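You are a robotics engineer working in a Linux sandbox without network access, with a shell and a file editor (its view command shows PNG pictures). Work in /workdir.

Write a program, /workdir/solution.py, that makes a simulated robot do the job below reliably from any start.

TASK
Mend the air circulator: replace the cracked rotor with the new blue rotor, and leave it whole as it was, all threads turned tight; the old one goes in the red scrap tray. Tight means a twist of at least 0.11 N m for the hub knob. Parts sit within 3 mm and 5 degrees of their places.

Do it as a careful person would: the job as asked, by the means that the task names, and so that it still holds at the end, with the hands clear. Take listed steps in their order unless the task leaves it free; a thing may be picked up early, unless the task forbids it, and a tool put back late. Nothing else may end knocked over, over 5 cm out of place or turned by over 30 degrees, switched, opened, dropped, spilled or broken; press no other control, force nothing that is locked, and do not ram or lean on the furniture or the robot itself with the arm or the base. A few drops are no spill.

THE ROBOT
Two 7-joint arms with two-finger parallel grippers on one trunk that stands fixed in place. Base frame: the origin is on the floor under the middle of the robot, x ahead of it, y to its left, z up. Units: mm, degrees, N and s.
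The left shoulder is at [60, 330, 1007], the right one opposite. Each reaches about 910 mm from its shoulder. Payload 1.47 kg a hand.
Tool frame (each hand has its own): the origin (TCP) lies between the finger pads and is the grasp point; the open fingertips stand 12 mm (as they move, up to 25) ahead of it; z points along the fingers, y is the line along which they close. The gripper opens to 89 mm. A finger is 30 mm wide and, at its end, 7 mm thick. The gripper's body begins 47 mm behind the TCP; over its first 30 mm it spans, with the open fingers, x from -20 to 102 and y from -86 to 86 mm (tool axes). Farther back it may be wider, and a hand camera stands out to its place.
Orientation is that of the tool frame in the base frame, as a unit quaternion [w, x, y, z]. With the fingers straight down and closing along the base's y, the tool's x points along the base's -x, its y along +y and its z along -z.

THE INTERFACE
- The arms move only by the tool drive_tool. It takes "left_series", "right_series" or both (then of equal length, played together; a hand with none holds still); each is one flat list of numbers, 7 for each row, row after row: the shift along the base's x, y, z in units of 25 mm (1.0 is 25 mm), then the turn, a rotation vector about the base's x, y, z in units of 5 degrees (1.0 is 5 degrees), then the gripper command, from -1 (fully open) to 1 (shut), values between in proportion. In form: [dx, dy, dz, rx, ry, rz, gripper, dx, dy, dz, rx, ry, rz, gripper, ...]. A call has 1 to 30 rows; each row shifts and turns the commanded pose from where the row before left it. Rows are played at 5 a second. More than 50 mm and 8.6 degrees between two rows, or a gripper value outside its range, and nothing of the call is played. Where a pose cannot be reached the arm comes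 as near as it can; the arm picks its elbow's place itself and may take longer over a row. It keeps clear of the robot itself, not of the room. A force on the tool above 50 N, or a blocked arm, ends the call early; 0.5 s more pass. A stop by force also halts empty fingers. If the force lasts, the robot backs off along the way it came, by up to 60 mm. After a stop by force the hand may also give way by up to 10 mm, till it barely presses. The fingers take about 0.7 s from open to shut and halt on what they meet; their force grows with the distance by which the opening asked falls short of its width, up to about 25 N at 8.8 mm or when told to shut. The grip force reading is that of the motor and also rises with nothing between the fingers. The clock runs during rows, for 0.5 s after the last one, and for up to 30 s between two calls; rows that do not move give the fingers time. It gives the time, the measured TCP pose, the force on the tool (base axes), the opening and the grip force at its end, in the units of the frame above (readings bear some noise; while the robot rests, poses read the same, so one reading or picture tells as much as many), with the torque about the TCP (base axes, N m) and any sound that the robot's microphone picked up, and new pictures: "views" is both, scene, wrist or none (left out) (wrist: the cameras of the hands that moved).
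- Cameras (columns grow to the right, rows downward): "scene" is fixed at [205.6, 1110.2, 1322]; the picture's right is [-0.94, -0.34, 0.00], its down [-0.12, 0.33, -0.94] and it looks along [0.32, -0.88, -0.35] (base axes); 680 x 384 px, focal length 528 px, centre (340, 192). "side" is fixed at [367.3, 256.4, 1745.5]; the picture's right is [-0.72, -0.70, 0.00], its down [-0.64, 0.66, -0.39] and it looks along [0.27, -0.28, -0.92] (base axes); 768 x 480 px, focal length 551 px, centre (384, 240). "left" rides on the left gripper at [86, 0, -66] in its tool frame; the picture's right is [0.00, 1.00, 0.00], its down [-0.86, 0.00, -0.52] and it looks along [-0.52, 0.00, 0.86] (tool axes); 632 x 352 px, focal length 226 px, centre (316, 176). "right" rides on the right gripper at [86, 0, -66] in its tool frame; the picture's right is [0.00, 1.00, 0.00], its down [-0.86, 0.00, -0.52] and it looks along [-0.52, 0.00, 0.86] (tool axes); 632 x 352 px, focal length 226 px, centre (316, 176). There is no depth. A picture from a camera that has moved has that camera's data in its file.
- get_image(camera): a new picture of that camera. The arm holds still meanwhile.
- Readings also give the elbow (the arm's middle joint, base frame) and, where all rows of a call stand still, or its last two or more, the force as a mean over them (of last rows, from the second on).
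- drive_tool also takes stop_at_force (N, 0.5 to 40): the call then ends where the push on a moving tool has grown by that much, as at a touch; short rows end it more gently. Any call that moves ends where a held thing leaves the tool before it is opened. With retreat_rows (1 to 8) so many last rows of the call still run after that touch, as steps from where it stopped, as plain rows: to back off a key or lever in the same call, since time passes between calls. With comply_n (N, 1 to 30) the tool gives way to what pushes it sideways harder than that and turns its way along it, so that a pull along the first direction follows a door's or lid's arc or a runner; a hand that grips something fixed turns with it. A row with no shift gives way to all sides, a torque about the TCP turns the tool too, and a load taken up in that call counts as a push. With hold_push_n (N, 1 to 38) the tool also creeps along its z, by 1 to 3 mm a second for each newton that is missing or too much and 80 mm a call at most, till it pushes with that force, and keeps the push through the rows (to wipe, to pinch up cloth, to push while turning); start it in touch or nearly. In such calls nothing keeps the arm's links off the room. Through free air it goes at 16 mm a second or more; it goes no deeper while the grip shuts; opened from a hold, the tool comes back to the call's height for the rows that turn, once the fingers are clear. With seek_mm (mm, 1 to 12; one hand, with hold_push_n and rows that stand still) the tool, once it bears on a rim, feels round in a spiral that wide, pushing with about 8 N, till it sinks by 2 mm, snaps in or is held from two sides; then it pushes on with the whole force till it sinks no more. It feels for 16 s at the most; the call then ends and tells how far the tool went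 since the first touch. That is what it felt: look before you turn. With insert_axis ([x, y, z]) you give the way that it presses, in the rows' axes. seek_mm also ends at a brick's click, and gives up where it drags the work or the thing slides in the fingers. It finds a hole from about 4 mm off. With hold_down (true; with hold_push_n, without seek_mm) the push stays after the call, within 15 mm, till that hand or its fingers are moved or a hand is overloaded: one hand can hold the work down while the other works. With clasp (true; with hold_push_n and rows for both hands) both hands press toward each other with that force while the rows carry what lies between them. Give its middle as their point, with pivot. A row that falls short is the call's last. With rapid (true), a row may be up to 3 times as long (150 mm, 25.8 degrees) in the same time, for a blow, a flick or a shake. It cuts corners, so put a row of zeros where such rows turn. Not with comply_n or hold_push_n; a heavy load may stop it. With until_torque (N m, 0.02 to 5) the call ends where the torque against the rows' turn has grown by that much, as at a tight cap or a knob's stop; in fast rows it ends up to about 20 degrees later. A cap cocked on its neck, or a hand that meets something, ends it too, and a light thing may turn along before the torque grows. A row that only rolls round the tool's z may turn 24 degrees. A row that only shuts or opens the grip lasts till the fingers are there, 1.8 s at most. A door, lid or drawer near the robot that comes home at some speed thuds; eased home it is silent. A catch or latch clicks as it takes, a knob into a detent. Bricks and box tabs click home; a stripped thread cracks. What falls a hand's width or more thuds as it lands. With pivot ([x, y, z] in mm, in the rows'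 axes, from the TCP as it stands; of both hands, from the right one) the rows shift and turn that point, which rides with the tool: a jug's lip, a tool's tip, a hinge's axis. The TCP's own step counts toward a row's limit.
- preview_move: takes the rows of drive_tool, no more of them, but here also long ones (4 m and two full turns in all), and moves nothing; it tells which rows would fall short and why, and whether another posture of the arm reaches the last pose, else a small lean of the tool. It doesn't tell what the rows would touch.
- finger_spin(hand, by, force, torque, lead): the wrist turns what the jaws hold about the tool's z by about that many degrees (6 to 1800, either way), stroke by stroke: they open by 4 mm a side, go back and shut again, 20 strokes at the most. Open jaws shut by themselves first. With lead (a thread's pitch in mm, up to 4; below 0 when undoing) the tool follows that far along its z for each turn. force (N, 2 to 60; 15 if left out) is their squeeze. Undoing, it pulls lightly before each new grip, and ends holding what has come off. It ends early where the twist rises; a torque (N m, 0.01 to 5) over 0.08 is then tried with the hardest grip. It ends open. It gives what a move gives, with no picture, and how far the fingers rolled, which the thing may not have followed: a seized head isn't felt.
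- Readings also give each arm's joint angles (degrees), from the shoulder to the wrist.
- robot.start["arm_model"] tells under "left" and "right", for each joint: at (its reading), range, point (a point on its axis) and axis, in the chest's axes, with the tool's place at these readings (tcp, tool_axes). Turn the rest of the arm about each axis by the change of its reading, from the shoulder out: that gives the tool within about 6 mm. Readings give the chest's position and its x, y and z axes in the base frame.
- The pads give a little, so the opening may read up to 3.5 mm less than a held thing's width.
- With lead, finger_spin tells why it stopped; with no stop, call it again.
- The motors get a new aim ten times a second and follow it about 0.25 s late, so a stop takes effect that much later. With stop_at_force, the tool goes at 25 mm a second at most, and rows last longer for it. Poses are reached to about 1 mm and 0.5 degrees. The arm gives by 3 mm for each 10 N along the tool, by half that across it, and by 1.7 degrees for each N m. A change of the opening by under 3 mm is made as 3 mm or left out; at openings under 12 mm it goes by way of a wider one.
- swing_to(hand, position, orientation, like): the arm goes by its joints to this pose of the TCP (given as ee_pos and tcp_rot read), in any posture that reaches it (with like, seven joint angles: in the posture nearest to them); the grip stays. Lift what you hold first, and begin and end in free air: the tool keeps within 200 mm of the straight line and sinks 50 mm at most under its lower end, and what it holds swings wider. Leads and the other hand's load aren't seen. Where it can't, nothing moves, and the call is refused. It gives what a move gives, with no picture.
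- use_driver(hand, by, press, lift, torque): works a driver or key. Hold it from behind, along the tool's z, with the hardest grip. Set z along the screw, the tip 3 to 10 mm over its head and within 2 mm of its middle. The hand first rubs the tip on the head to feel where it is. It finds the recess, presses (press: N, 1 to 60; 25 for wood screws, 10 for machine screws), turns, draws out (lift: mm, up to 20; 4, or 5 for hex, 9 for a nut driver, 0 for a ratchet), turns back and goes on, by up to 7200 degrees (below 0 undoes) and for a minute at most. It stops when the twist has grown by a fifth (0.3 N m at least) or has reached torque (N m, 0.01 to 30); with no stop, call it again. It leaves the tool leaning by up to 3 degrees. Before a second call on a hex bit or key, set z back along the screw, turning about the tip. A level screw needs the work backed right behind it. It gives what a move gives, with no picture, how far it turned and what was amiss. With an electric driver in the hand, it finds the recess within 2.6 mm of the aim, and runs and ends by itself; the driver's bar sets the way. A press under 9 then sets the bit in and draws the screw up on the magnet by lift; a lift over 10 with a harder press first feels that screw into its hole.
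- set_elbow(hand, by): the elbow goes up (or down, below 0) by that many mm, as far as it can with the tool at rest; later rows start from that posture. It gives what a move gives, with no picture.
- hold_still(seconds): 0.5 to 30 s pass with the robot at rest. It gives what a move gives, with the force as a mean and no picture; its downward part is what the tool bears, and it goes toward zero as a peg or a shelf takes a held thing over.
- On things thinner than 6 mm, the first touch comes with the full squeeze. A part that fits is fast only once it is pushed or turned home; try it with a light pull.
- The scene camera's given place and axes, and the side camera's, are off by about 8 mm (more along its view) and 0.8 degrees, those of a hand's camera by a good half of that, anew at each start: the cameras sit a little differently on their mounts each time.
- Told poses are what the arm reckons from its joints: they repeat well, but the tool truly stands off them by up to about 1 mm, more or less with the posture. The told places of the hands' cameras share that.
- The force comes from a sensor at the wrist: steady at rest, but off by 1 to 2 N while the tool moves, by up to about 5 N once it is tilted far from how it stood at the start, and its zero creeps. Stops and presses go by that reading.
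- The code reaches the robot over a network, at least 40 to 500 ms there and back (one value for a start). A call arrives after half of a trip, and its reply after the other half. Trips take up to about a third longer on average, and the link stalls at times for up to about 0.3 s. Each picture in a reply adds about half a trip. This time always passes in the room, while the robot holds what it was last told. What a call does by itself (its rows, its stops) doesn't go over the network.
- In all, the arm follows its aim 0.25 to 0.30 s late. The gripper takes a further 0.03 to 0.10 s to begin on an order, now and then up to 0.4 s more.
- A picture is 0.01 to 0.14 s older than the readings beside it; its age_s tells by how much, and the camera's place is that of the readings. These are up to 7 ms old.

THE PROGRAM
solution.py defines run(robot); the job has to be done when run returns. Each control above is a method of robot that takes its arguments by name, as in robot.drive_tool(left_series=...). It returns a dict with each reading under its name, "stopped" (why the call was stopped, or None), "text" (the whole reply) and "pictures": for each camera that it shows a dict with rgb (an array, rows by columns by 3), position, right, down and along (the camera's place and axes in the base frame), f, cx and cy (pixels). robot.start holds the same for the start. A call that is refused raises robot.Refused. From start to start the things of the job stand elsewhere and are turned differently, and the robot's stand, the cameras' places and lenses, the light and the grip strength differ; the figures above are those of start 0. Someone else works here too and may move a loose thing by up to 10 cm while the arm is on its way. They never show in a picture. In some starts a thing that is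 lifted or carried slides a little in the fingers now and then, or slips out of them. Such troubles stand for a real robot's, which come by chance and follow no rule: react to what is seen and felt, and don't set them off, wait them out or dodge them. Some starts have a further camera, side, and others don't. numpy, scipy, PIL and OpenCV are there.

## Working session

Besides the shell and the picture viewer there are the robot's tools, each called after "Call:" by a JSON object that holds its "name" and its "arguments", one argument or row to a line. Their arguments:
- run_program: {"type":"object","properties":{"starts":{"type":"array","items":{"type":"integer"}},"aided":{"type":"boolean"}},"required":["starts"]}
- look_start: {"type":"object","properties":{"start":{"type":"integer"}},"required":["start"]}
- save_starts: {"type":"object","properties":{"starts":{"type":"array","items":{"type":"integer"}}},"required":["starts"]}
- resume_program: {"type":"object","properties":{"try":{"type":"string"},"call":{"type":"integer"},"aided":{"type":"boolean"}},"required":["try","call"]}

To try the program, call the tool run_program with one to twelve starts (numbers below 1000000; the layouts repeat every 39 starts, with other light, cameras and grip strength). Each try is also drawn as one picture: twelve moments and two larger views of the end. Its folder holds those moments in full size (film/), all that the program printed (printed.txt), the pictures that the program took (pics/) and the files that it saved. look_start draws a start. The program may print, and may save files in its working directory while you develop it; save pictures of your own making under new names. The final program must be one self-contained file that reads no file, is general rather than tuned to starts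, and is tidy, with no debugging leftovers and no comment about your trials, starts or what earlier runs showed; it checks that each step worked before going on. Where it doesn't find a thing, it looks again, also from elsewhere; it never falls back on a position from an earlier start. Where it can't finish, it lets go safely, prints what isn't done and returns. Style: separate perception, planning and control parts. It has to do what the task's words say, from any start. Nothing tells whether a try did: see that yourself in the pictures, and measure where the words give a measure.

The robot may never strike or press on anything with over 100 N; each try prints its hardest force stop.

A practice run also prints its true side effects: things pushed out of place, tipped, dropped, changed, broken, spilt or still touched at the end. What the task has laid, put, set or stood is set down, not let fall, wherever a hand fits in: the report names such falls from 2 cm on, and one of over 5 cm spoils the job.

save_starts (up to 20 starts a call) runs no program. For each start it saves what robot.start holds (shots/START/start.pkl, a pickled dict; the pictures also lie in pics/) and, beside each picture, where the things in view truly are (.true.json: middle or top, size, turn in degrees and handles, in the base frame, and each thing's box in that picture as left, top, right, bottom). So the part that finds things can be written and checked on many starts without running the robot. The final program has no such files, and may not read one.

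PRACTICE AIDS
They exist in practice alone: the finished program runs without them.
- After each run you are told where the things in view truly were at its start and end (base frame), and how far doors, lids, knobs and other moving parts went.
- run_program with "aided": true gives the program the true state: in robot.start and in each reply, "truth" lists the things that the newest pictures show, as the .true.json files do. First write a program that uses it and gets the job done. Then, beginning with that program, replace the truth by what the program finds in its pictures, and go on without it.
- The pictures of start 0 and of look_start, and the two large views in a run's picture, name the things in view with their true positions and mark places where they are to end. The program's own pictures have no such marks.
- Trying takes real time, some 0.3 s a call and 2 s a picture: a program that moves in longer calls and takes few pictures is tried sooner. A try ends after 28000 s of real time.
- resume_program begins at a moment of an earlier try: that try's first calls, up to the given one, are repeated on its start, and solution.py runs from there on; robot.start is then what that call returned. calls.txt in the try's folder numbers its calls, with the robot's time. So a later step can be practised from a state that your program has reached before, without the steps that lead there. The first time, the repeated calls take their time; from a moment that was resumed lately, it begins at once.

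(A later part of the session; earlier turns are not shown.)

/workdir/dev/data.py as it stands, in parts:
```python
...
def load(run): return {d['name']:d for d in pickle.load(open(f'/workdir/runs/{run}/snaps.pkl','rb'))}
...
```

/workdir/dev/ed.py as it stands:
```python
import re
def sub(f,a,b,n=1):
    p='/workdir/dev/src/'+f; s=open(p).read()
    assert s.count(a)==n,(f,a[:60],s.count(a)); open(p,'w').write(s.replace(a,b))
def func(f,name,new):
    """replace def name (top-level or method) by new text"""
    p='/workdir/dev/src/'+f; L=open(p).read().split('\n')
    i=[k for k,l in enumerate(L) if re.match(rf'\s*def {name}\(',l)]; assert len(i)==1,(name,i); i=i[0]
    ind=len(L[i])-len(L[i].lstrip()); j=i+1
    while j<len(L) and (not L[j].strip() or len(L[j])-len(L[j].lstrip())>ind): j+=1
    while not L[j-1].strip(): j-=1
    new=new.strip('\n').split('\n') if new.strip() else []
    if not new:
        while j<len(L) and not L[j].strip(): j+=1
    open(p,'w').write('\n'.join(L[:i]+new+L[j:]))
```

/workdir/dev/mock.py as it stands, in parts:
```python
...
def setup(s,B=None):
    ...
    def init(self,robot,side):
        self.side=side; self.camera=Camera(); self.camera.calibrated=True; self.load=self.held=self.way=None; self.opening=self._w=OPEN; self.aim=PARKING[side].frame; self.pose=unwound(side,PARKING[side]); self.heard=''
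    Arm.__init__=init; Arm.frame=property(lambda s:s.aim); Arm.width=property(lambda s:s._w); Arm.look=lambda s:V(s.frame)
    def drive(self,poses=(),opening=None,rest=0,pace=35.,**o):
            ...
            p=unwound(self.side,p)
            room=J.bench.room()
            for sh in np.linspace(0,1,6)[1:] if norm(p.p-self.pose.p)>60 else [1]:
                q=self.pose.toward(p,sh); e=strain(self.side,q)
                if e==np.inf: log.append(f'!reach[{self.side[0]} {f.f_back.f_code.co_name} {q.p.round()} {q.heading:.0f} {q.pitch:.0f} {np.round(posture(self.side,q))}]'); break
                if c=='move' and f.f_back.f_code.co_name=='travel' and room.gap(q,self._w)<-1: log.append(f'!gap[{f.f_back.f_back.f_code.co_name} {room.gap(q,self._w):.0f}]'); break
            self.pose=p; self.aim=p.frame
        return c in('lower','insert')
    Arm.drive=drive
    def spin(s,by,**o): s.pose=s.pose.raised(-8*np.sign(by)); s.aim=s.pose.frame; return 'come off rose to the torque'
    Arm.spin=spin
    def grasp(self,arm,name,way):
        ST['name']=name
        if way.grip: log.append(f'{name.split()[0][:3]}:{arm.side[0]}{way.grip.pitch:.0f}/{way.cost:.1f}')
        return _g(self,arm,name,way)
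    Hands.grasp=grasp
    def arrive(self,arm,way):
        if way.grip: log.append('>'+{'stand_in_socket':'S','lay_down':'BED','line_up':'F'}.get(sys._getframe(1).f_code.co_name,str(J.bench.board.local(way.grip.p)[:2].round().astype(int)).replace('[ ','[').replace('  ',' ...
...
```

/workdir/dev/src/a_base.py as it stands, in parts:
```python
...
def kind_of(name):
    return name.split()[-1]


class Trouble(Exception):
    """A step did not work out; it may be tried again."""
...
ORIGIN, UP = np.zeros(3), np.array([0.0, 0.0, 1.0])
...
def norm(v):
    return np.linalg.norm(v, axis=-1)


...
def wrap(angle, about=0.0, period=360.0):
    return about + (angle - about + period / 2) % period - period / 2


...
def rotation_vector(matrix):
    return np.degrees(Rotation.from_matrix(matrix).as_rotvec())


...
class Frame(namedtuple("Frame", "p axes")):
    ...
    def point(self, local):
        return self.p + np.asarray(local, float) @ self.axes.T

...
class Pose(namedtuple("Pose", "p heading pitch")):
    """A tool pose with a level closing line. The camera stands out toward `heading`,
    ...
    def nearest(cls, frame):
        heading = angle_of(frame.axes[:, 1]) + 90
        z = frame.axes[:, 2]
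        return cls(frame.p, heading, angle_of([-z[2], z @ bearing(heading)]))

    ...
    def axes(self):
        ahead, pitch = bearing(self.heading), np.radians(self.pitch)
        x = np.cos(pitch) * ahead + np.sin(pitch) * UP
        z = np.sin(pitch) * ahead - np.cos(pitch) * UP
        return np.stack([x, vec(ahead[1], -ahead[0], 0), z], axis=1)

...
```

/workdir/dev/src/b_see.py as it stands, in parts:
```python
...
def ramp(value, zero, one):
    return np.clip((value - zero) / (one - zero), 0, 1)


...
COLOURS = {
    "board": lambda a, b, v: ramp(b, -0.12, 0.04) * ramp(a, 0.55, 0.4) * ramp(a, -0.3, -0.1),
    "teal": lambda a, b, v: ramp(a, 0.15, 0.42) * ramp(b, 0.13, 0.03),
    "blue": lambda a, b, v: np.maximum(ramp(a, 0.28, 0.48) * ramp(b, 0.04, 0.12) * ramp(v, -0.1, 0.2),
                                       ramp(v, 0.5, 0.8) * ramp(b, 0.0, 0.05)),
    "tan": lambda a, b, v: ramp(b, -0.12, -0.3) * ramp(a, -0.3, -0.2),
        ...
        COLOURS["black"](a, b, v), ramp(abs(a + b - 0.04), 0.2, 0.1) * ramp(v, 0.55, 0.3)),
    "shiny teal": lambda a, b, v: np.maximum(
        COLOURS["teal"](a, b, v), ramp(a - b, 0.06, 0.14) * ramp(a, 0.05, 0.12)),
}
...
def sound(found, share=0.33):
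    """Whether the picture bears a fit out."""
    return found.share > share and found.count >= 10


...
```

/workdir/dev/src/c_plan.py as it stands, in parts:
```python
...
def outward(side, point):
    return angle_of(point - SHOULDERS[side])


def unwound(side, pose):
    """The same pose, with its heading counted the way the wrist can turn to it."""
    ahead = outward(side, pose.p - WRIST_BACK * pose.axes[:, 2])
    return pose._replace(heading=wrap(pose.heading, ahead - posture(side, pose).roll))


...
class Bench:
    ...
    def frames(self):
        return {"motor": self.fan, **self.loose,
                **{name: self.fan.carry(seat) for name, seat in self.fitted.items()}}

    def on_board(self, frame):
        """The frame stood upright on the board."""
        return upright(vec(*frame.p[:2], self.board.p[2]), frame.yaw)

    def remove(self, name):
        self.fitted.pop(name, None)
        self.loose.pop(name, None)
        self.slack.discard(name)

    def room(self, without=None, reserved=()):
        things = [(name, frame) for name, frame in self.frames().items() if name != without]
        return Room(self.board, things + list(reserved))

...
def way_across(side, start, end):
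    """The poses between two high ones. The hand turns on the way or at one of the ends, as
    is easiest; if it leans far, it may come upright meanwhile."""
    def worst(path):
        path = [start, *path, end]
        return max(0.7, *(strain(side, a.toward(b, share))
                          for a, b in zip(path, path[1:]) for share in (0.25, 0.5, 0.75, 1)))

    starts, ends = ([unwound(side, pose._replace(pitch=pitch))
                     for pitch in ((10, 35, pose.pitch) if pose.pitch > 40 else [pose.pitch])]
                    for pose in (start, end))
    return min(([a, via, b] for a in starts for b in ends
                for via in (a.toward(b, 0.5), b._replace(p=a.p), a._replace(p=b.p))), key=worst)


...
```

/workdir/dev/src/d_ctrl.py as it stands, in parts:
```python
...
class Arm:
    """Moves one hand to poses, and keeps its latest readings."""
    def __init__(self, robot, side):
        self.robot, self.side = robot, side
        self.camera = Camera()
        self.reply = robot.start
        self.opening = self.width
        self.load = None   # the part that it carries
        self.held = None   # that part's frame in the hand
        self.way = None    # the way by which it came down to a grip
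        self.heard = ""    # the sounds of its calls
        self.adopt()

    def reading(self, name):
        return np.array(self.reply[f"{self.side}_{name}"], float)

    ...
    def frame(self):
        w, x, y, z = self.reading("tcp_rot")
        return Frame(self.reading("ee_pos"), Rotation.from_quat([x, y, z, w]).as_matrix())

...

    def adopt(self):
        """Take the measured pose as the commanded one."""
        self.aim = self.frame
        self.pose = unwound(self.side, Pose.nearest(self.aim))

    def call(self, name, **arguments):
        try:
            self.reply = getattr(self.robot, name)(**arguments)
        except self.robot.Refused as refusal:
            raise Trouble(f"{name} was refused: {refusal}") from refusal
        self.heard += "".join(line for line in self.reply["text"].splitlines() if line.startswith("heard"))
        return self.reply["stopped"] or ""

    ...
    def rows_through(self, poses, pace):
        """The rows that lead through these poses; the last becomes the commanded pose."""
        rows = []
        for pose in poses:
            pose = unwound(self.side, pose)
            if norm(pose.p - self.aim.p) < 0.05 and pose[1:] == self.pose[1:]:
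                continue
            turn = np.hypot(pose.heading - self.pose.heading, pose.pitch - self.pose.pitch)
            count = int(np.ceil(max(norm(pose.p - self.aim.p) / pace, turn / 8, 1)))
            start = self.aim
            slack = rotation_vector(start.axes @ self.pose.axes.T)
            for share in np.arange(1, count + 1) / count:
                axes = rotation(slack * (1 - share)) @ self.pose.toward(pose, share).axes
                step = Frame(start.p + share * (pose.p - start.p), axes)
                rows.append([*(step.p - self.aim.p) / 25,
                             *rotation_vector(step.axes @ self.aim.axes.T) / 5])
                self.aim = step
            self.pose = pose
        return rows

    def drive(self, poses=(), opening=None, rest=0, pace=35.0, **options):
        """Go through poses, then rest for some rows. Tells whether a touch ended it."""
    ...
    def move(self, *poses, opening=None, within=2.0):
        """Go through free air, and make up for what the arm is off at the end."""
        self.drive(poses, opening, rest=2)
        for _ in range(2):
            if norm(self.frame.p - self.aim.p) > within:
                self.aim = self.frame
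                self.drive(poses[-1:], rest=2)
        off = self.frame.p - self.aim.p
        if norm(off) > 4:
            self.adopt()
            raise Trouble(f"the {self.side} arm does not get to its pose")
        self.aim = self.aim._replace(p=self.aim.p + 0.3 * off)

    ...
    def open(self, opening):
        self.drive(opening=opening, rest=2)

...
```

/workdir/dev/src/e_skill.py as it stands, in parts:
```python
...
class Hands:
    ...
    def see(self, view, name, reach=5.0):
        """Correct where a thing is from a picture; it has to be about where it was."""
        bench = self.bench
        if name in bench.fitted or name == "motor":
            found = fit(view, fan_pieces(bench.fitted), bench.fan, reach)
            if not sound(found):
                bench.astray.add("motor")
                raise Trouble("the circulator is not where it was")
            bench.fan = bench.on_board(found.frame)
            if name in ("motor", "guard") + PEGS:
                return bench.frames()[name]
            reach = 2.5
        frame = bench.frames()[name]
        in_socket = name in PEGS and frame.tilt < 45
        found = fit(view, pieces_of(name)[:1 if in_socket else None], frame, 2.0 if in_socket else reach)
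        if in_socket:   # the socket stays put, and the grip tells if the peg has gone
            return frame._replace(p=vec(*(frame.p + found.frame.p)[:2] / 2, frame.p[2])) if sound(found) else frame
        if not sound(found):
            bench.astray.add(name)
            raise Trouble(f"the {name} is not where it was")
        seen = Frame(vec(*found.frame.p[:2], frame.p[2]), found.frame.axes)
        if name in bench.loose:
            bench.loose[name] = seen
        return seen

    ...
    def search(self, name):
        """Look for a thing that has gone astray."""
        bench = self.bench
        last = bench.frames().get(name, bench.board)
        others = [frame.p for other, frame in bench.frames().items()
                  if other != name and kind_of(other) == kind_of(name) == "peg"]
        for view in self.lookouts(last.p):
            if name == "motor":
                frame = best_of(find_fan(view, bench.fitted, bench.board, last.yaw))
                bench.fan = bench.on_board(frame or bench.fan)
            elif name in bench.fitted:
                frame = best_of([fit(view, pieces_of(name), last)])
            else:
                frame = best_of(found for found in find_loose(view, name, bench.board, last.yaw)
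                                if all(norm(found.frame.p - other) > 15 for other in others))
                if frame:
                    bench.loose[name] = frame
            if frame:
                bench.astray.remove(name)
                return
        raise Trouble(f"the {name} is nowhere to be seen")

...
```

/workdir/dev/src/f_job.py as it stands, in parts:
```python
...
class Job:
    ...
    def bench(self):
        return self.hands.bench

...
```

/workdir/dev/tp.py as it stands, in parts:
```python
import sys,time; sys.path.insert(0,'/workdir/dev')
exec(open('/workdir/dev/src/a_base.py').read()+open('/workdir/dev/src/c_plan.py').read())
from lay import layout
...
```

```bash
cd /workdir/dev; export OMP_NUM_THREADS=1 OPENBLAS_NUM_THREADS=1; python - <<'E'
import pickle
s=pickle.load(open('/workdir/shots/0/start.pkl','rb'))
print(s['arm_model']['left']['axis'][-1],s['arm_model']['left']['at'])
E
cat > e.py <<'E'
from ed import *
sub('b_see.py','''    "shiny teal": lambda a, b, v: np.maximum(
        COLOURS["teal"](a, b, v), ramp(a - b, 0.06, 0.14) * ramp(a, 0.05, 0.12)),''','''    "shiny teal": lambda a, b, v: ramp(a - b, 0.12, 0.42) * ramp(a, 0.05, 0.15),''')
func('d_ctrl.py','adopt','''
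    def adopt(self):
        """Take the measured pose as the commanded one. The last joint tells how its heading
        is to be counted."""
        self.aim = self.frame
        pose = Pose.nearest(self.aim)
        roll = self.reading("joint angles")[-1] * (1 if self.side == "right" else -1)
        self.pose = pose._replace(heading=wrap(pose.heading, outward(self.side, pose.p) - roll))
''')
sub('d_ctrl.py','''        except self.robot.Refused as refusal:
''','''        except self.robot.Refused as refusal:
            self.adopt()
''')
sub('d_ctrl.py','''            pose = unwound(self.side, pose)
            if norm(pose.p - self.aim.p) < 0.05 and pose[1:] == self.pose[1:]:
                continue
            turn = np.hypot(pose.heading - self.pose.heading, pose.pitch - self.pose.pitch)
            count = int(np.ceil(max(norm(pose.p - self.aim.p) / pace, turn / 8, 1)))
            start = self.aim
            slack = rotation_vector(start.axes @ self.pose.axes.T)
''','''            if abs(pose.heading - self.pose.heading) > 30:
                pose = unwound(self.side, pose)
            if norm(pose.p - self.aim.p) < 0.05 and pose[1:] == self.pose[1:]:
                continue
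            start = self.aim
            slack = rotation_vector(start.axes @ self.pose.axes.T)
            turn = norm(np.subtract(pose[1:], self.pose[1:])) + norm(slack)
            count = int(np.ceil(max(norm(pose.p - start.p) / pace, turn / 8, 1)))
''')
sub('d_ctrl.py','''                self.aim = self.frame
                self.drive(poses[-1:], rest=2)''','''                self.adopt()
                self.drive(poses[-1:], rest=2)''')
sub('d_ctrl.py','''        off = self.frame.p - self.aim.p
        if norm(off) > 4:''','''        off = self.frame.p - self.aim.p
        if norm(off) > 4 or norm(rotation_vector(self.frame.axes @ self.aim.axes.T)) > 3:''')
sub('d_ctrl.py','''            if norm(self.frame.p - self.aim.p) > within:''','''            if norm(self.frame.p - self.aim.p) > within or "out of reach" in self.reply["text"]:''')
sub('c_plan.py','''    starts, ends = ([unwound(side, pose._replace(pitch=pitch))
                     for pitch in ((10, 35, pose.pitch) if pose.pitch > 40 else [pose.pitch])]
                    for pose in (start, end))
''','''    starts, ends = ([unwound(side, pose._replace(pitch=pitch)) for pitch in (10, 35) if pose.pitch > 40] + [pose]
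                    for pose in (start, unwound(side, end)))
''')
sub('e_skill.py','''            if not sound(found):
                bench.astray.add("motor")
                raise Trouble("the circulator is not where it was")
            bench.fan = bench.on_board(found.frame)
''','''            if sound(found, 0.4):   # from close by, the guard's wires hide too much of it
                bench.fan = bench.on_board(found.frame)
            elif not sound(found, 0.15):
                bench.astray.add("motor")
                raise Trouble("the circulator is not where it was")
''')
sub('e_skill.py','''        others = [frame.p for other, frame in bench.frames().items()
                  if other != name and kind_of(other) == kind_of(name) == "peg"]
''','''        others = bench.room(name).points
''')
sub('e_skill.py','''                                if all(norm(found.frame.p - other) > 15 for other in others))''','''                                if norm(others - found.frame.point(5 * UP)).min() > 8)''')
sub('e_skill.py','''                bench.astray.remove(name)
                return
''','''                bench.astray.remove(name)
                return
''')
E
python e.py; cd ..; sh dev/build.sh dev/dbg.py; cd dev; python - <<'E'
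import re
s=open('mock.py').read()
s=s.replace("self.heard=''\n","self.heard=''; self.reply={'text':''}\n",1).replace("    Arm.drive=drive\n","    Arm.drive=drive; Arm.adopt=lambda s:None\n")
open('mock.py','w').write(s)
E
python mock.py '[6,7]'
```

```text
[0.0004, -0.0001, 1.0] [38.02, -13.65, -0.76, 106.52, -0.17, 87.15, -142.68]
6 thi:r-42/0.0 >S0.3 fir:r-17/0.0 >S0.4 sec:r-10/0.0 >S0.1 gua:r0/0.0 >[-14,-335]0.1 kno:r0/0.0 >[115,-190]0.1 old:l0/0.1 >[68,336]0.1 new:r0/0.0 >F0.0 kno:r0/0.1 >F0.0 gua:r0/0.1 >F0.0 sec:r-10/0.1 >F0.0 fir:r-17/0.4 >F0.0 thi:r-42/0.3 >F0.0 9s
7 sec:r-42/0.0 >S0.6 fir:r-42/0.0 >S0.4 thi:r-17/0.3 >BED0.8 gua:r0/0.0 >[71,76]0.0 kno:r0/0.0 >[115,-79]0.1 old:l0/0.0 >[73,334]0.2 new:r0/0.4 >F0.0 kno:r0/0.1 >F0.0 gua:r0/0.0 >F0.0 thi:r60/0.6 >F0.0 thi:r-10/0.0 >F0.3 fir:r-42/0.4 >F0.0 sec:r-42/0.6 >F0.0 10s
```

Call:
{"name": "run_program", "arguments": {
  "starts": [46,63,40,41,42,43,44,48,49,50,51,52],
  "aided": true
}}

```text
start 46: the program ran to its end; ended at 1833 s after 383 calls; force stops 0; side effects: none; picture: runs/028_start46/film.png
truly, at the start (base frame, mm): circulator motor middle [370.0, -202.0, 807.0], turned -133.0 degrees; new blue rotor middle [266.0, 163.0, 757.0], turned 1.0 degrees; wire guard middle [370.0, -202.0, 878.0], turned -133.0 degrees; hub knob middle [360.0, -193.0, 873.0], turned -133.0 degrees; guard peg middle [436.0, -264.0, 858.0], turned -133.0 degrees; guard peg middle [383.0, -91.0, 858.0], turned -133.0 degrees; guard peg middle [260.0, -223.0, 858.0], turned -133.0 degrees; cracked rotor middle [360.0, -193.0, 847.0], turned -133.0 degrees; scrap top [454.0, 298.0, 746.0], turned -90.0 degrees; circulator leaflet middle [672.0, -130.0, 863.0], turned -87.0 degrees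; blue job board middle [381.0, -36.0, 743.0], turned -90.0 degrees
truly, at the end (base frame, mm): circulator motor middle [366.0, -204.0, 807.0], turned -134.0 degrees; new blue rotor middle [356.0, -195.0, 847.0], turned -44.0 degrees; wire guard middle [366.0, -204.0, 878.0], turned -134.0 degrees; hub knob middle [356.0, -194.0, 873.0], turned -75.0 degrees; guard peg middle [245.0, -185.0, 760.0], turned 25.0 degrees; guard peg middle [244.0, -285.0, 760.0], turned 96.0 degrees; guard peg middle [494.0, -261.0, 751.0], turned -2.0 degrees; cracked rotor middle [454.0, 297.0, 761.0], turned -73.0 degrees; scrap top [454.0, 298.0, 746.0], turned -90.0 degrees; red scrap tray middle [454.0, 298.0, 758.0], turned -90.0 degrees
screw the knob tight: the knob does not run down its thread
screw the knob tight: the knob does not go onto the shaft
screw the knob tight: the knob does not run down its thread
screw the knob tight: the knob does not go onto the shaft
press the pegs home: drive_tool was refused: 0 is not a number from 1 to 38
press the pegs home: drive_tool was refused: 0 is not a number from 1 to 38
press the pegs home: drive_tool was refused: 0 is not a number from 1 to 38
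press the pegs home: drive_tool was refused: 0 is not a number from 1 to 38
press the pegs home: drive_tool was refused: 0 is not a number from 1 to 38
press the pegs home: drive_tool was refused: 0 is not a number from 1 to 38
press the pegs home: drive_tool was refused: 0 is not a number from 1 to 38
press the pegs home: drive_tool was refused: 0 is not a number from 1 to 38
Not done: press the pegs home; put the old rotor in the scrap tray

start 63: the program ran to its end; ended at 861 s after 268 calls; force stops 0; side effects: none; picture: runs/028_start63/film.png
truly, at the start (base frame, mm): circulator motor middle [598.0, -121.0, 807.0], turned -128.0 degrees; new blue rotor middle [504.0, 247.0, 757.0], turned -103.0 degrees; wire guard middle [598.0, -121.0, 878.0], turned -128.0 degrees; hub knob middle [587.0, -112.0, 873.0], turned -128.0 degrees; guard peg middle [669.0, -176.0, 858.0], turned -128.0 degrees; guard peg middle [601.0, -9.0, 858.0], turned -128.0 degrees; guard peg middle [490.0, -151.0, 858.0], turned -128.0 degrees; cracked rotor middle [587.0, -112.0, 847.0], turned -128.0 degrees; scrap top [704.0, 327.0, 746.0], turned -90.0 degrees; blue job board middle [631.0, -8.0, 743.0], turned -90.0 degrees
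truly, at the end (base frame, mm): circulator motor middle [597.0, -122.0, 807.0], turned -128.0 degrees; new blue rotor middle [586.0, -113.0, 847.0], turned -37.0 degrees; wire guard middle [596.0, -122.0, 878.0], turned -128.0 degrees; hub knob middle [586.0, -113.0, 873.0], turned 63.0 degrees; guard peg middle [668.0, -178.0, 858.0], turned 39.0 degrees; guard peg middle [601.0, -10.0, 858.0], turned -129.0 degrees; guard peg middle [489.0, -152.0, 858.0], turned -129.0 degrees; cracked rotor middle [704.0, 326.0, 761.0], turned -83.0 degrees; scrap top [704.0, 327.0, 746.0], turned -90.0 degrees
take off the old rotor: the tray is not where it was
The circulator is mended.

start 40: the program ran to its end; ended at 2569 s after 286 calls; force stops 0; side effects: none; picture: runs/028_start40/film.png
truly, at the start (base frame, mm): circulator motor middle [629.0, -258.0, 807.0], turned -53.0 degrees; new blue rotor middle [563.0, 79.0, 757.0], turned -91.0 degrees; wire guard middle [629.0, -258.0, 878.0], turned -53.0 degrees; hub knob middle [618.0, -266.0, 873.0], turned -53.0 degrees; guard peg middle [701.0, -203.0, 858.0], turned -53.0 degrees; guard peg middle [522.0, -226.0, 858.0], turned -53.0 degrees; guard peg middle [631.0, -369.0, 858.0], turned -53.0 degrees; cracked rotor middle [618.0, -266.0, 847.0], turned -53.0 degrees; scrap top [717.0, 241.0, 746.0], turned -91.0 degrees; blue job board middle [643.0, -94.0, 743.0], turned -91.0 degrees
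truly, at the end (base frame, mm): circulator motor middle [618.0, -265.0, 807.0], turned -57.0 degrees; new blue rotor middle [607.0, -272.0, 847.0], turned -146.0 degrees; wire guard middle [722.0, -451.0, 770.0], turned -53.0 degrees; hub knob middle [712.0, -211.0, 753.0], turned 147.0 degrees; guard peg middle [505.0, -342.0, 760.0], turned -36.0 degrees; guard peg middle [506.0, -242.0, 760.0], turned -69.0 degrees; guard peg middle [506.0, -292.0, 760.0], turned -89.0 degrees; cracked rotor middle [532.0, -91.0, 757.0], turned -23.0 degrees; scrap top [717.0, 241.0, 746.0], turned -91.0 degrees
take out the pegs: the first peg does not go into the socket
screw the knob tight: the knob does not run down its thread
screw the knob tight: the knob does not run down its thread
screw the knob tight: the knob does not run down its thread
screw the knob tight: the knob does not go onto the shaft
screw the knob tight: the knob does not run down its thread
screw the knob tight: the knob does not run down its thread
screw the knob tight: the knob is not where it was
screw the knob tight: there is no room for the knob
Not done: screw the knob tight; fit the guard; press the pegs home; put the old rotor in the scrap tray

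start 41: the program ran to its end; ended at 895 s after 257 calls; force stops 0; side effects: none; picture: runs/028_start41/film.png
truly, at the start (base frame, mm): circulator motor middle [661.0, -137.0, 807.0], turned -47.0 degrees; new blue rotor middle [618.0, 112.0, 757.0], turned -90.0 degrees; wire guard middle [661.0, -137.0, 878.0], turned -47.0 degrees; hub knob middle [651.0, -147.0, 873.0], turned -47.0 degrees; guard peg middle [727.0, -76.0, 858.0], turned -47.0 degrees; guard peg middle [552.0, -116.0, 858.0], turned -47.0 degrees; guard peg middle [674.0, -248.0, 858.0], turned -47.0 degrees; cracked rotor middle [651.0, -147.0, 847.0], turned -47.0 degrees; scrap top [770.0, 275.0, 746.0], turned -90.0 degrees
truly, at the end (base frame, mm): circulator motor middle [661.0, -138.0, 807.0], turned -46.0 degrees; new blue rotor middle [652.0, -147.0, 847.0], turned -136.0 degrees; wire guard middle [661.0, -138.0, 878.0], turned -47.0 degrees; hub knob middle [651.0, -147.0, 873.0], turned 120.0 degrees; guard peg middle [726.0, -75.0, 858.0], turned -46.0 degrees; guard peg middle [551.0, -118.0, 858.0], turned -45.0 degrees; guard peg middle [675.0, -248.0, 859.0], turned -47.0 degrees; cracked rotor middle [770.0, 274.0, 761.0], turned -2.0 degrees; scrap top [770.0, 275.0, 746.0], turned -90.0 degrees
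The circulator is mended.

start 42: the program ran to its end; ended at 858 s after 279 calls; force stops 0; side effects: none; picture: runs/028_start42/film.png
truly, at the start (base frame, mm): circulator motor middle [657.0, -180.0, 807.0], turned -75.0 degrees; new blue rotor middle [618.0, 62.0, 757.0], turned -90.0 degrees; wire guard middle [657.0, -180.0, 878.0], turned -75.0 degrees; hub knob middle [644.0, -184.0, 873.0], turned -75.0 degrees; guard peg middle [744.0, -157.0, 858.0], turned -75.0 degrees; guard peg middle [571.0, -110.0, 858.0], turned -75.0 degrees; guard peg middle [616.0, -284.0, 858.0], turned -75.0 degrees; cracked rotor middle [644.0, -184.0, 847.0], turned -75.0 degrees; scrap top [770.0, 225.0, 746.0], turned -90.0 degrees
truly, at the end (base frame, mm): circulator motor middle [656.0, -181.0, 807.0], turned -76.0 degrees; new blue rotor middle [643.0, -184.0, 847.0], turned -76.0 degrees; wire guard middle [656.0, -181.0, 878.0], turned -76.0 degrees; hub knob middle [642.0, -184.0, 873.0], turned 121.0 degrees; guard peg middle [743.0, -158.0, 858.0], turned -75.0 degrees; guard peg middle [570.0, -110.0, 858.0], turned 93.0 degrees; guard peg middle [615.0, -284.0, 858.0], turned -74.0 degrees; cracked rotor middle [770.0, 224.0, 761.0], turned -75.0 degrees; scrap top [770.0, 225.0, 746.0], turned -90.0 degrees
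The circulator is mended.

start 43: the program ran to its end; ended at 1278 s after 299 calls; force stops 0; side effects: none; picture: runs/028_start43/film.png
truly, at the start (base frame, mm): circulator motor middle [599.0, -153.0, 807.0], turned -38.0 degrees; new blue rotor middle [557.0, 93.0, 757.0], turned -90.0 degrees; wire guard middle [599.0, -153.0, 878.0], turned -38.0 degrees; hub knob middle [591.0, -164.0, 873.0], turned -38.0 degrees; guard peg middle [654.0, -82.0, 858.0], turned -38.0 degrees; guard peg middle [488.0, -150.0, 858.0], turned -38.0 degrees; guard peg middle [630.0, -261.0, 858.0], turned -38.0 degrees; cracked rotor middle [591.0, -164.0, 847.0], turned -38.0 degrees; scrap top [710.0, 255.0, 746.0], turned -90.0 degrees; blue job board middle [638.0, -80.0, 743.0], turned -90.0 degrees
truly, at the end (base frame, mm): circulator motor middle [599.0, -153.0, 807.0], turned -37.0 degrees; new blue rotor middle [590.0, -164.0, 847.0], turned -127.0 degrees; wire guard middle [599.0, -153.0, 878.0], turned -37.0 degrees; hub knob middle [590.0, -164.0, 873.0], turned 176.0 degrees; guard peg middle [653.0, -81.0, 858.0], turned -33.0 degrees; guard peg middle [487.0, -151.0, 858.0], turned -38.0 degrees; guard peg middle [630.0, -260.0, 859.0], turned -34.0 degrees; cracked rotor middle [710.0, 254.0, 761.0], turned -53.0 degrees; scrap top [710.0, 255.0, 746.0], turned -90.0 degrees
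screw the knob tight: the knob does not run down its thread
screw the knob tight: the knob does not go onto the shaft
The circulator is mended.

start 44: the program ran to its end; ended at 1003 s after 282 calls; force stops 0; side effects: none; picture: runs/028_start44/film.png
truly, at the start (base frame, mm): circulator motor middle [663.0, -185.0, 807.0], turned -112.0 degrees; new blue rotor middle [565.0, 99.0, 757.0], turned 78.0 degrees; wire guard middle [663.0, -185.0, 878.0], turned -112.0 degrees; hub knob middle [650.0, -180.0, 873.0], turned -112.0 degrees; guard peg middle [746.0, -219.0, 858.0], turned -112.0 degrees; guard peg middle [636.0, -77.0, 858.0], turned -112.0 degrees; guard peg middle [568.0, -244.0, 858.0], turned -112.0 degrees; cracked rotor middle [650.0, -180.0, 847.0], turned -112.0 degrees; scrap top [753.0, 221.0, 746.0], turned -90.0 degrees
truly, at the end (base frame, mm): circulator motor middle [663.0, -185.0, 807.0], turned -112.0 degrees; new blue rotor middle [650.0, -179.0, 847.0], turned 68.0 degrees; wire guard middle [663.0, -185.0, 878.0], turned -112.0 degrees; hub knob middle [650.0, -180.0, 873.0], turned -119.0 degrees; guard peg middle [746.0, -219.0, 858.0], turned -111.0 degrees; guard peg middle [636.0, -77.0, 858.0], turned -109.0 degrees; guard peg middle [568.0, -243.0, 858.0], turned -112.0 degrees; cracked rotor middle [753.0, 221.0, 761.0], turned -52.0 degrees; scrap top [753.0, 221.0, 746.0], turned -90.0 degrees
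take out the pegs: the right arm does not get to its pose
take out the pegs: the right arm does not get to its pose
take out the pegs: the right arm does not get to its pose
take out the pegs: the right arm does not get to its pose
take out the pegs: the right arm does not get to its pose
The circulator is mended.

start 48: the program ran to its end; ended at 1090 s after 386 calls; force stops 0; side effects: none; picture: runs/028_start48/film.png
truly, at the start (base frame, mm): circulator motor middle [581.0, -177.0, 807.0], turned -107.0 degrees; new blue rotor middle [509.0, 76.0, 757.0], turned -88.0 degrees; wire guard middle [581.0, -177.0, 878.0], turned -107.0 degrees; hub knob middle [568.0, -173.0, 873.0], turned -107.0 degrees; guard peg middle [667.0, -204.0, 858.0], turned -107.0 degrees; guard peg middle [545.0, -71.0, 858.0], turned -107.0 degrees; guard peg middle [492.0, -244.0, 858.0], turned -107.0 degrees; cracked rotor middle [568.0, -173.0, 847.0], turned -107.0 degrees; scrap top [709.0, 240.0, 746.0], turned -91.0 degrees
truly, at the end (base frame, mm): circulator motor middle [582.0, -177.0, 807.0], turned -107.0 degrees; new blue rotor middle [569.0, -172.0, 847.0], turned -108.0 degrees; wire guard middle [713.0, -373.0, 770.0], turned -107.0 degrees; hub knob middle [516.0, -213.0, 842.0], turned 75.0 degrees; guard peg middle [496.0, -341.0, 760.0], turned -97.0 degrees; guard peg middle [496.0, -241.0, 760.0], turned 46.0 degrees; guard peg middle [495.0, -292.0, 760.0], turned 141.0 degrees; cracked rotor middle [719.0, 240.0, 761.0], turned -122.0 degrees; scrap top [709.0, 240.0, 746.0], turned -91.0 degrees
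screw the knob tight: the knob does not come off its thread
screw the knob tight: the knob is not where it was
screw the knob tight: the knob is nowhere to be seen
screw the knob tight: the knob is nowhere to be seen
screw the knob tight: the knob is nowhere to be seen
screw the knob tight: the knob is nowhere to be seen
screw the knob tight: the knob is nowhere to be seen
screw the knob tight: the knob is nowhere to be seen
Not done: screw the knob tight; fit the guard; press the pegs home; put the old rotor in the scrap tray

start 49: the program ran to its end; ended at 510 s after 148 calls; force stops 0; side effects: none; picture: runs/028_start49/film.png
truly, at the start (base frame, mm): circulator motor middle [657.0, -258.0, 807.0], turned -84.0 degrees; new blue rotor middle [500.0, 169.0, 757.0], turned 28.0 degrees; wire guard middle [657.0, -258.0, 878.0], turned -84.0 degrees; hub knob middle [643.0, -260.0, 873.0], turned -84.0 degrees; guard peg middle [747.0, -249.0, 858.0], turned -84.0 degrees; guard peg middle [582.0, -175.0, 858.0], turned -84.0 degrees; guard peg middle [601.0, -355.0, 858.0], turned -84.0 degrees; cracked rotor middle [643.0, -260.0, 847.0], turned -84.0 degrees; scrap top [708.0, 255.0, 746.0], turned -89.0 degrees; blue job board middle [642.0, -81.0, 743.0], turned -89.0 degrees
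truly, at the end (base frame, mm): circulator motor middle [656.0, -257.0, 807.0], turned -83.0 degrees; new blue rotor middle [643.0, -259.0, 847.0], turned 8.0 degrees; wire guard middle [730.0, -436.0, 770.0], turned -53.0 degrees; hub knob middle [599.0, -360.0, 753.0], turned 96.0 degrees; guard peg middle [510.0, -332.0, 760.0], turned 1.0 degrees; guard peg middle [508.0, -232.0, 760.0], turned -100.0 degrees; guard peg middle [509.0, -282.0, 760.0], turned -96.0 degrees; cracked rotor middle [597.0, -49.0, 757.0], turned -53.0 degrees; scrap top [708.0, 255.0, 746.0], turned -89.0 degrees
screw the knob tight: the knob is not where it was
screw the knob tight: there is no room for the knob
screw the knob tight: there is no room for the knob
screw the knob tight: there is no room for the knob
screw the knob tight: there is no room for the knob
screw the knob tight: there is no room for the knob
screw the knob tight: there is no room for the knob
screw the knob tight: there is no room for the knob
Not done: screw the knob tight; fit the guard; press the pegs home; put the old rotor in the scrap tray

start 50: the program ran to its end; ended at 814 s after 254 calls; force stops 0; side effects: none; picture: runs/028_start50/film.png
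truly, at the start (base frame, mm): circulator motor middle [587.0, -117.0, 807.0], turned -99.0 degrees; new blue rotor middle [512.0, 176.0, 757.0], turned -3.0 degrees; wire guard middle [587.0, -117.0, 878.0], turned -99.0 degrees; hub knob middle [573.0, -115.0, 873.0], turned -99.0 degrees; guard peg middle [676.0, -132.0, 858.0], turned -99.0 degrees; guard peg middle [536.0, -18.0, 858.0], turned -99.0 degrees; guard peg middle [507.0, -196.0, 858.0], turned -99.0 degrees; cracked rotor middle [573.0, -115.0, 847.0], turned -99.0 degrees; scrap top [716.0, 249.0, 746.0], turned -91.0 degrees; red scrap tray middle [716.0, 249.0, 758.0], turned -91.0 degrees; blue job board middle [637.0, -85.0, 743.0], turned -91.0 degrees
truly, at the end (base frame, mm): circulator motor middle [587.0, -117.0, 807.0], turned -99.0 degrees; new blue rotor middle [574.0, -115.0, 847.0], turned -10.0 degrees; wire guard middle [587.0, -117.0, 878.0], turned -99.0 degrees; hub knob middle [573.0, -115.0, 873.0], turned 137.0 degrees; guard peg middle [676.0, -132.0, 858.0], turned -101.0 degrees; guard peg middle [537.0, -18.0, 858.0], turned -99.0 degrees; guard peg middle [507.0, -195.0, 858.0], turned -101.0 degrees; cracked rotor middle [717.0, 248.0, 761.0], turned -54.0 degrees; scrap top [716.0, 249.0, 746.0], turned -91.0 degrees
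screw the knob tight: the knob is not where it was
The circulator is mended.

start 51: the program ran to its end; ended at 1185 s after 262 calls; force stops 0; side effects: none; picture: runs/028_start51/film.png
truly, at the start (base frame, mm): circulator motor middle [555.0, -106.0, 807.0], turned -124.0 degrees; new blue rotor middle [462.0, 177.0, 757.0], turned -24.0 degrees; wire guard middle [555.0, -106.0, 878.0], turned -124.0 degrees; hub knob middle [543.0, -98.0, 873.0], turned -124.0 degrees; guard peg middle [629.0, -157.0, 858.0], turned -124.0 degrees; guard peg middle [551.0, 6.0, 858.0], turned -124.0 degrees; guard peg middle [450.0, -143.0, 858.0], turned -124.0 degrees; cracked rotor middle [543.0, -98.0, 847.0], turned -124.0 degrees; scrap top [661.0, 319.0, 746.0], turned -91.0 degrees; blue job board middle [586.0, -15.0, 743.0], turned -91.0 degrees; red scrap tray middle [661.0, 319.0, 758.0], turned -91.0 degrees
truly, at the end (base frame, mm): circulator motor middle [555.0, -107.0, 807.0], turned -125.0 degrees; new blue rotor middle [544.0, -99.0, 847.0], turned -34.0 degrees; wire guard middle [555.0, -107.0, 878.0], turned -125.0 degrees; hub knob middle [544.0, -99.0, 873.0], turned 66.0 degrees; guard peg middle [629.0, -158.0, 858.0], turned -127.0 degrees; guard peg middle [553.0, 5.0, 858.0], turned -125.0 degrees; guard peg middle [449.0, -143.0, 858.0], turned -124.0 degrees; cracked rotor middle [662.0, 318.0, 761.0], turned -80.0 degrees; scrap top [661.0, 319.0, 746.0], turned -91.0 degrees
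truly, parts that move: brown carton back bottom flap turns from 90 (shut) to 0 (open) degrees: 0 at the start, 0 to 0 on the way, 0 at the end
screw the knob tight: the knob does not run down its thread
The circulator is mended.

start 52: the program ran to its end; ended at 917 s after 253 calls; force stops 0; side effects: none; picture: runs/028_start52/film.png
truly, at the start (base frame, mm): circulator motor middle [613.0, -233.0, 807.0], turned -77.0 degrees; new blue rotor middle [501.0, 183.0, 757.0], turned 66.0 degrees; wire guard middle [613.0, -233.0, 878.0], turned -77.0 degrees; hub knob middle [599.0, -236.0, 873.0], turned -77.0 degrees; guard peg middle [700.0, -212.0, 858.0], turned -77.0 degrees; guard peg middle [528.0, -161.0, 858.0], turned -77.0 degrees; guard peg middle [569.0, -336.0, 858.0], turned -77.0 degrees; cracked rotor middle [599.0, -236.0, 847.0], turned -77.0 degrees; scrap top [703.0, 297.0, 746.0], turned -90.0 degrees; blue job board middle [632.0, -37.0, 743.0], turned -90.0 degrees
truly, at the end (base frame, mm): circulator motor middle [610.0, -234.0, 807.0], turned -77.0 degrees; new blue rotor middle [597.0, -237.0, 847.0], turned 14.0 degrees; wire guard middle [611.0, -234.0, 878.0], turned -77.0 degrees; hub knob middle [597.0, -237.0, 873.0], turned -78.0 degrees; guard peg middle [652.0, 47.0, 752.0], turned -109.0 degrees; guard peg middle [526.0, -162.0, 858.0], turned -63.0 degrees; guard peg middle [567.0, -337.0, 858.0], turned -76.0 degrees; cracked rotor middle [543.0, -36.0, 757.0], turned -62.0 degrees; scrap top [703.0, 298.0, 746.0], turned -90.0 degrees
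press the pegs home: the first peg is not where it was
press the pegs home: the first peg is not where it was
press the pegs home: the right hand cannot get at the first peg
press the pegs home: the right hand cannot get at the first peg
press the pegs home: the right hand cannot get at the first peg
press the pegs home: the right hand cannot get at the first peg
press the pegs home: the right hand cannot get at the first peg
press the pegs home: the right hand cannot get at the first peg
Not done: press the pegs home; put the old rotor in the scrap tray
```

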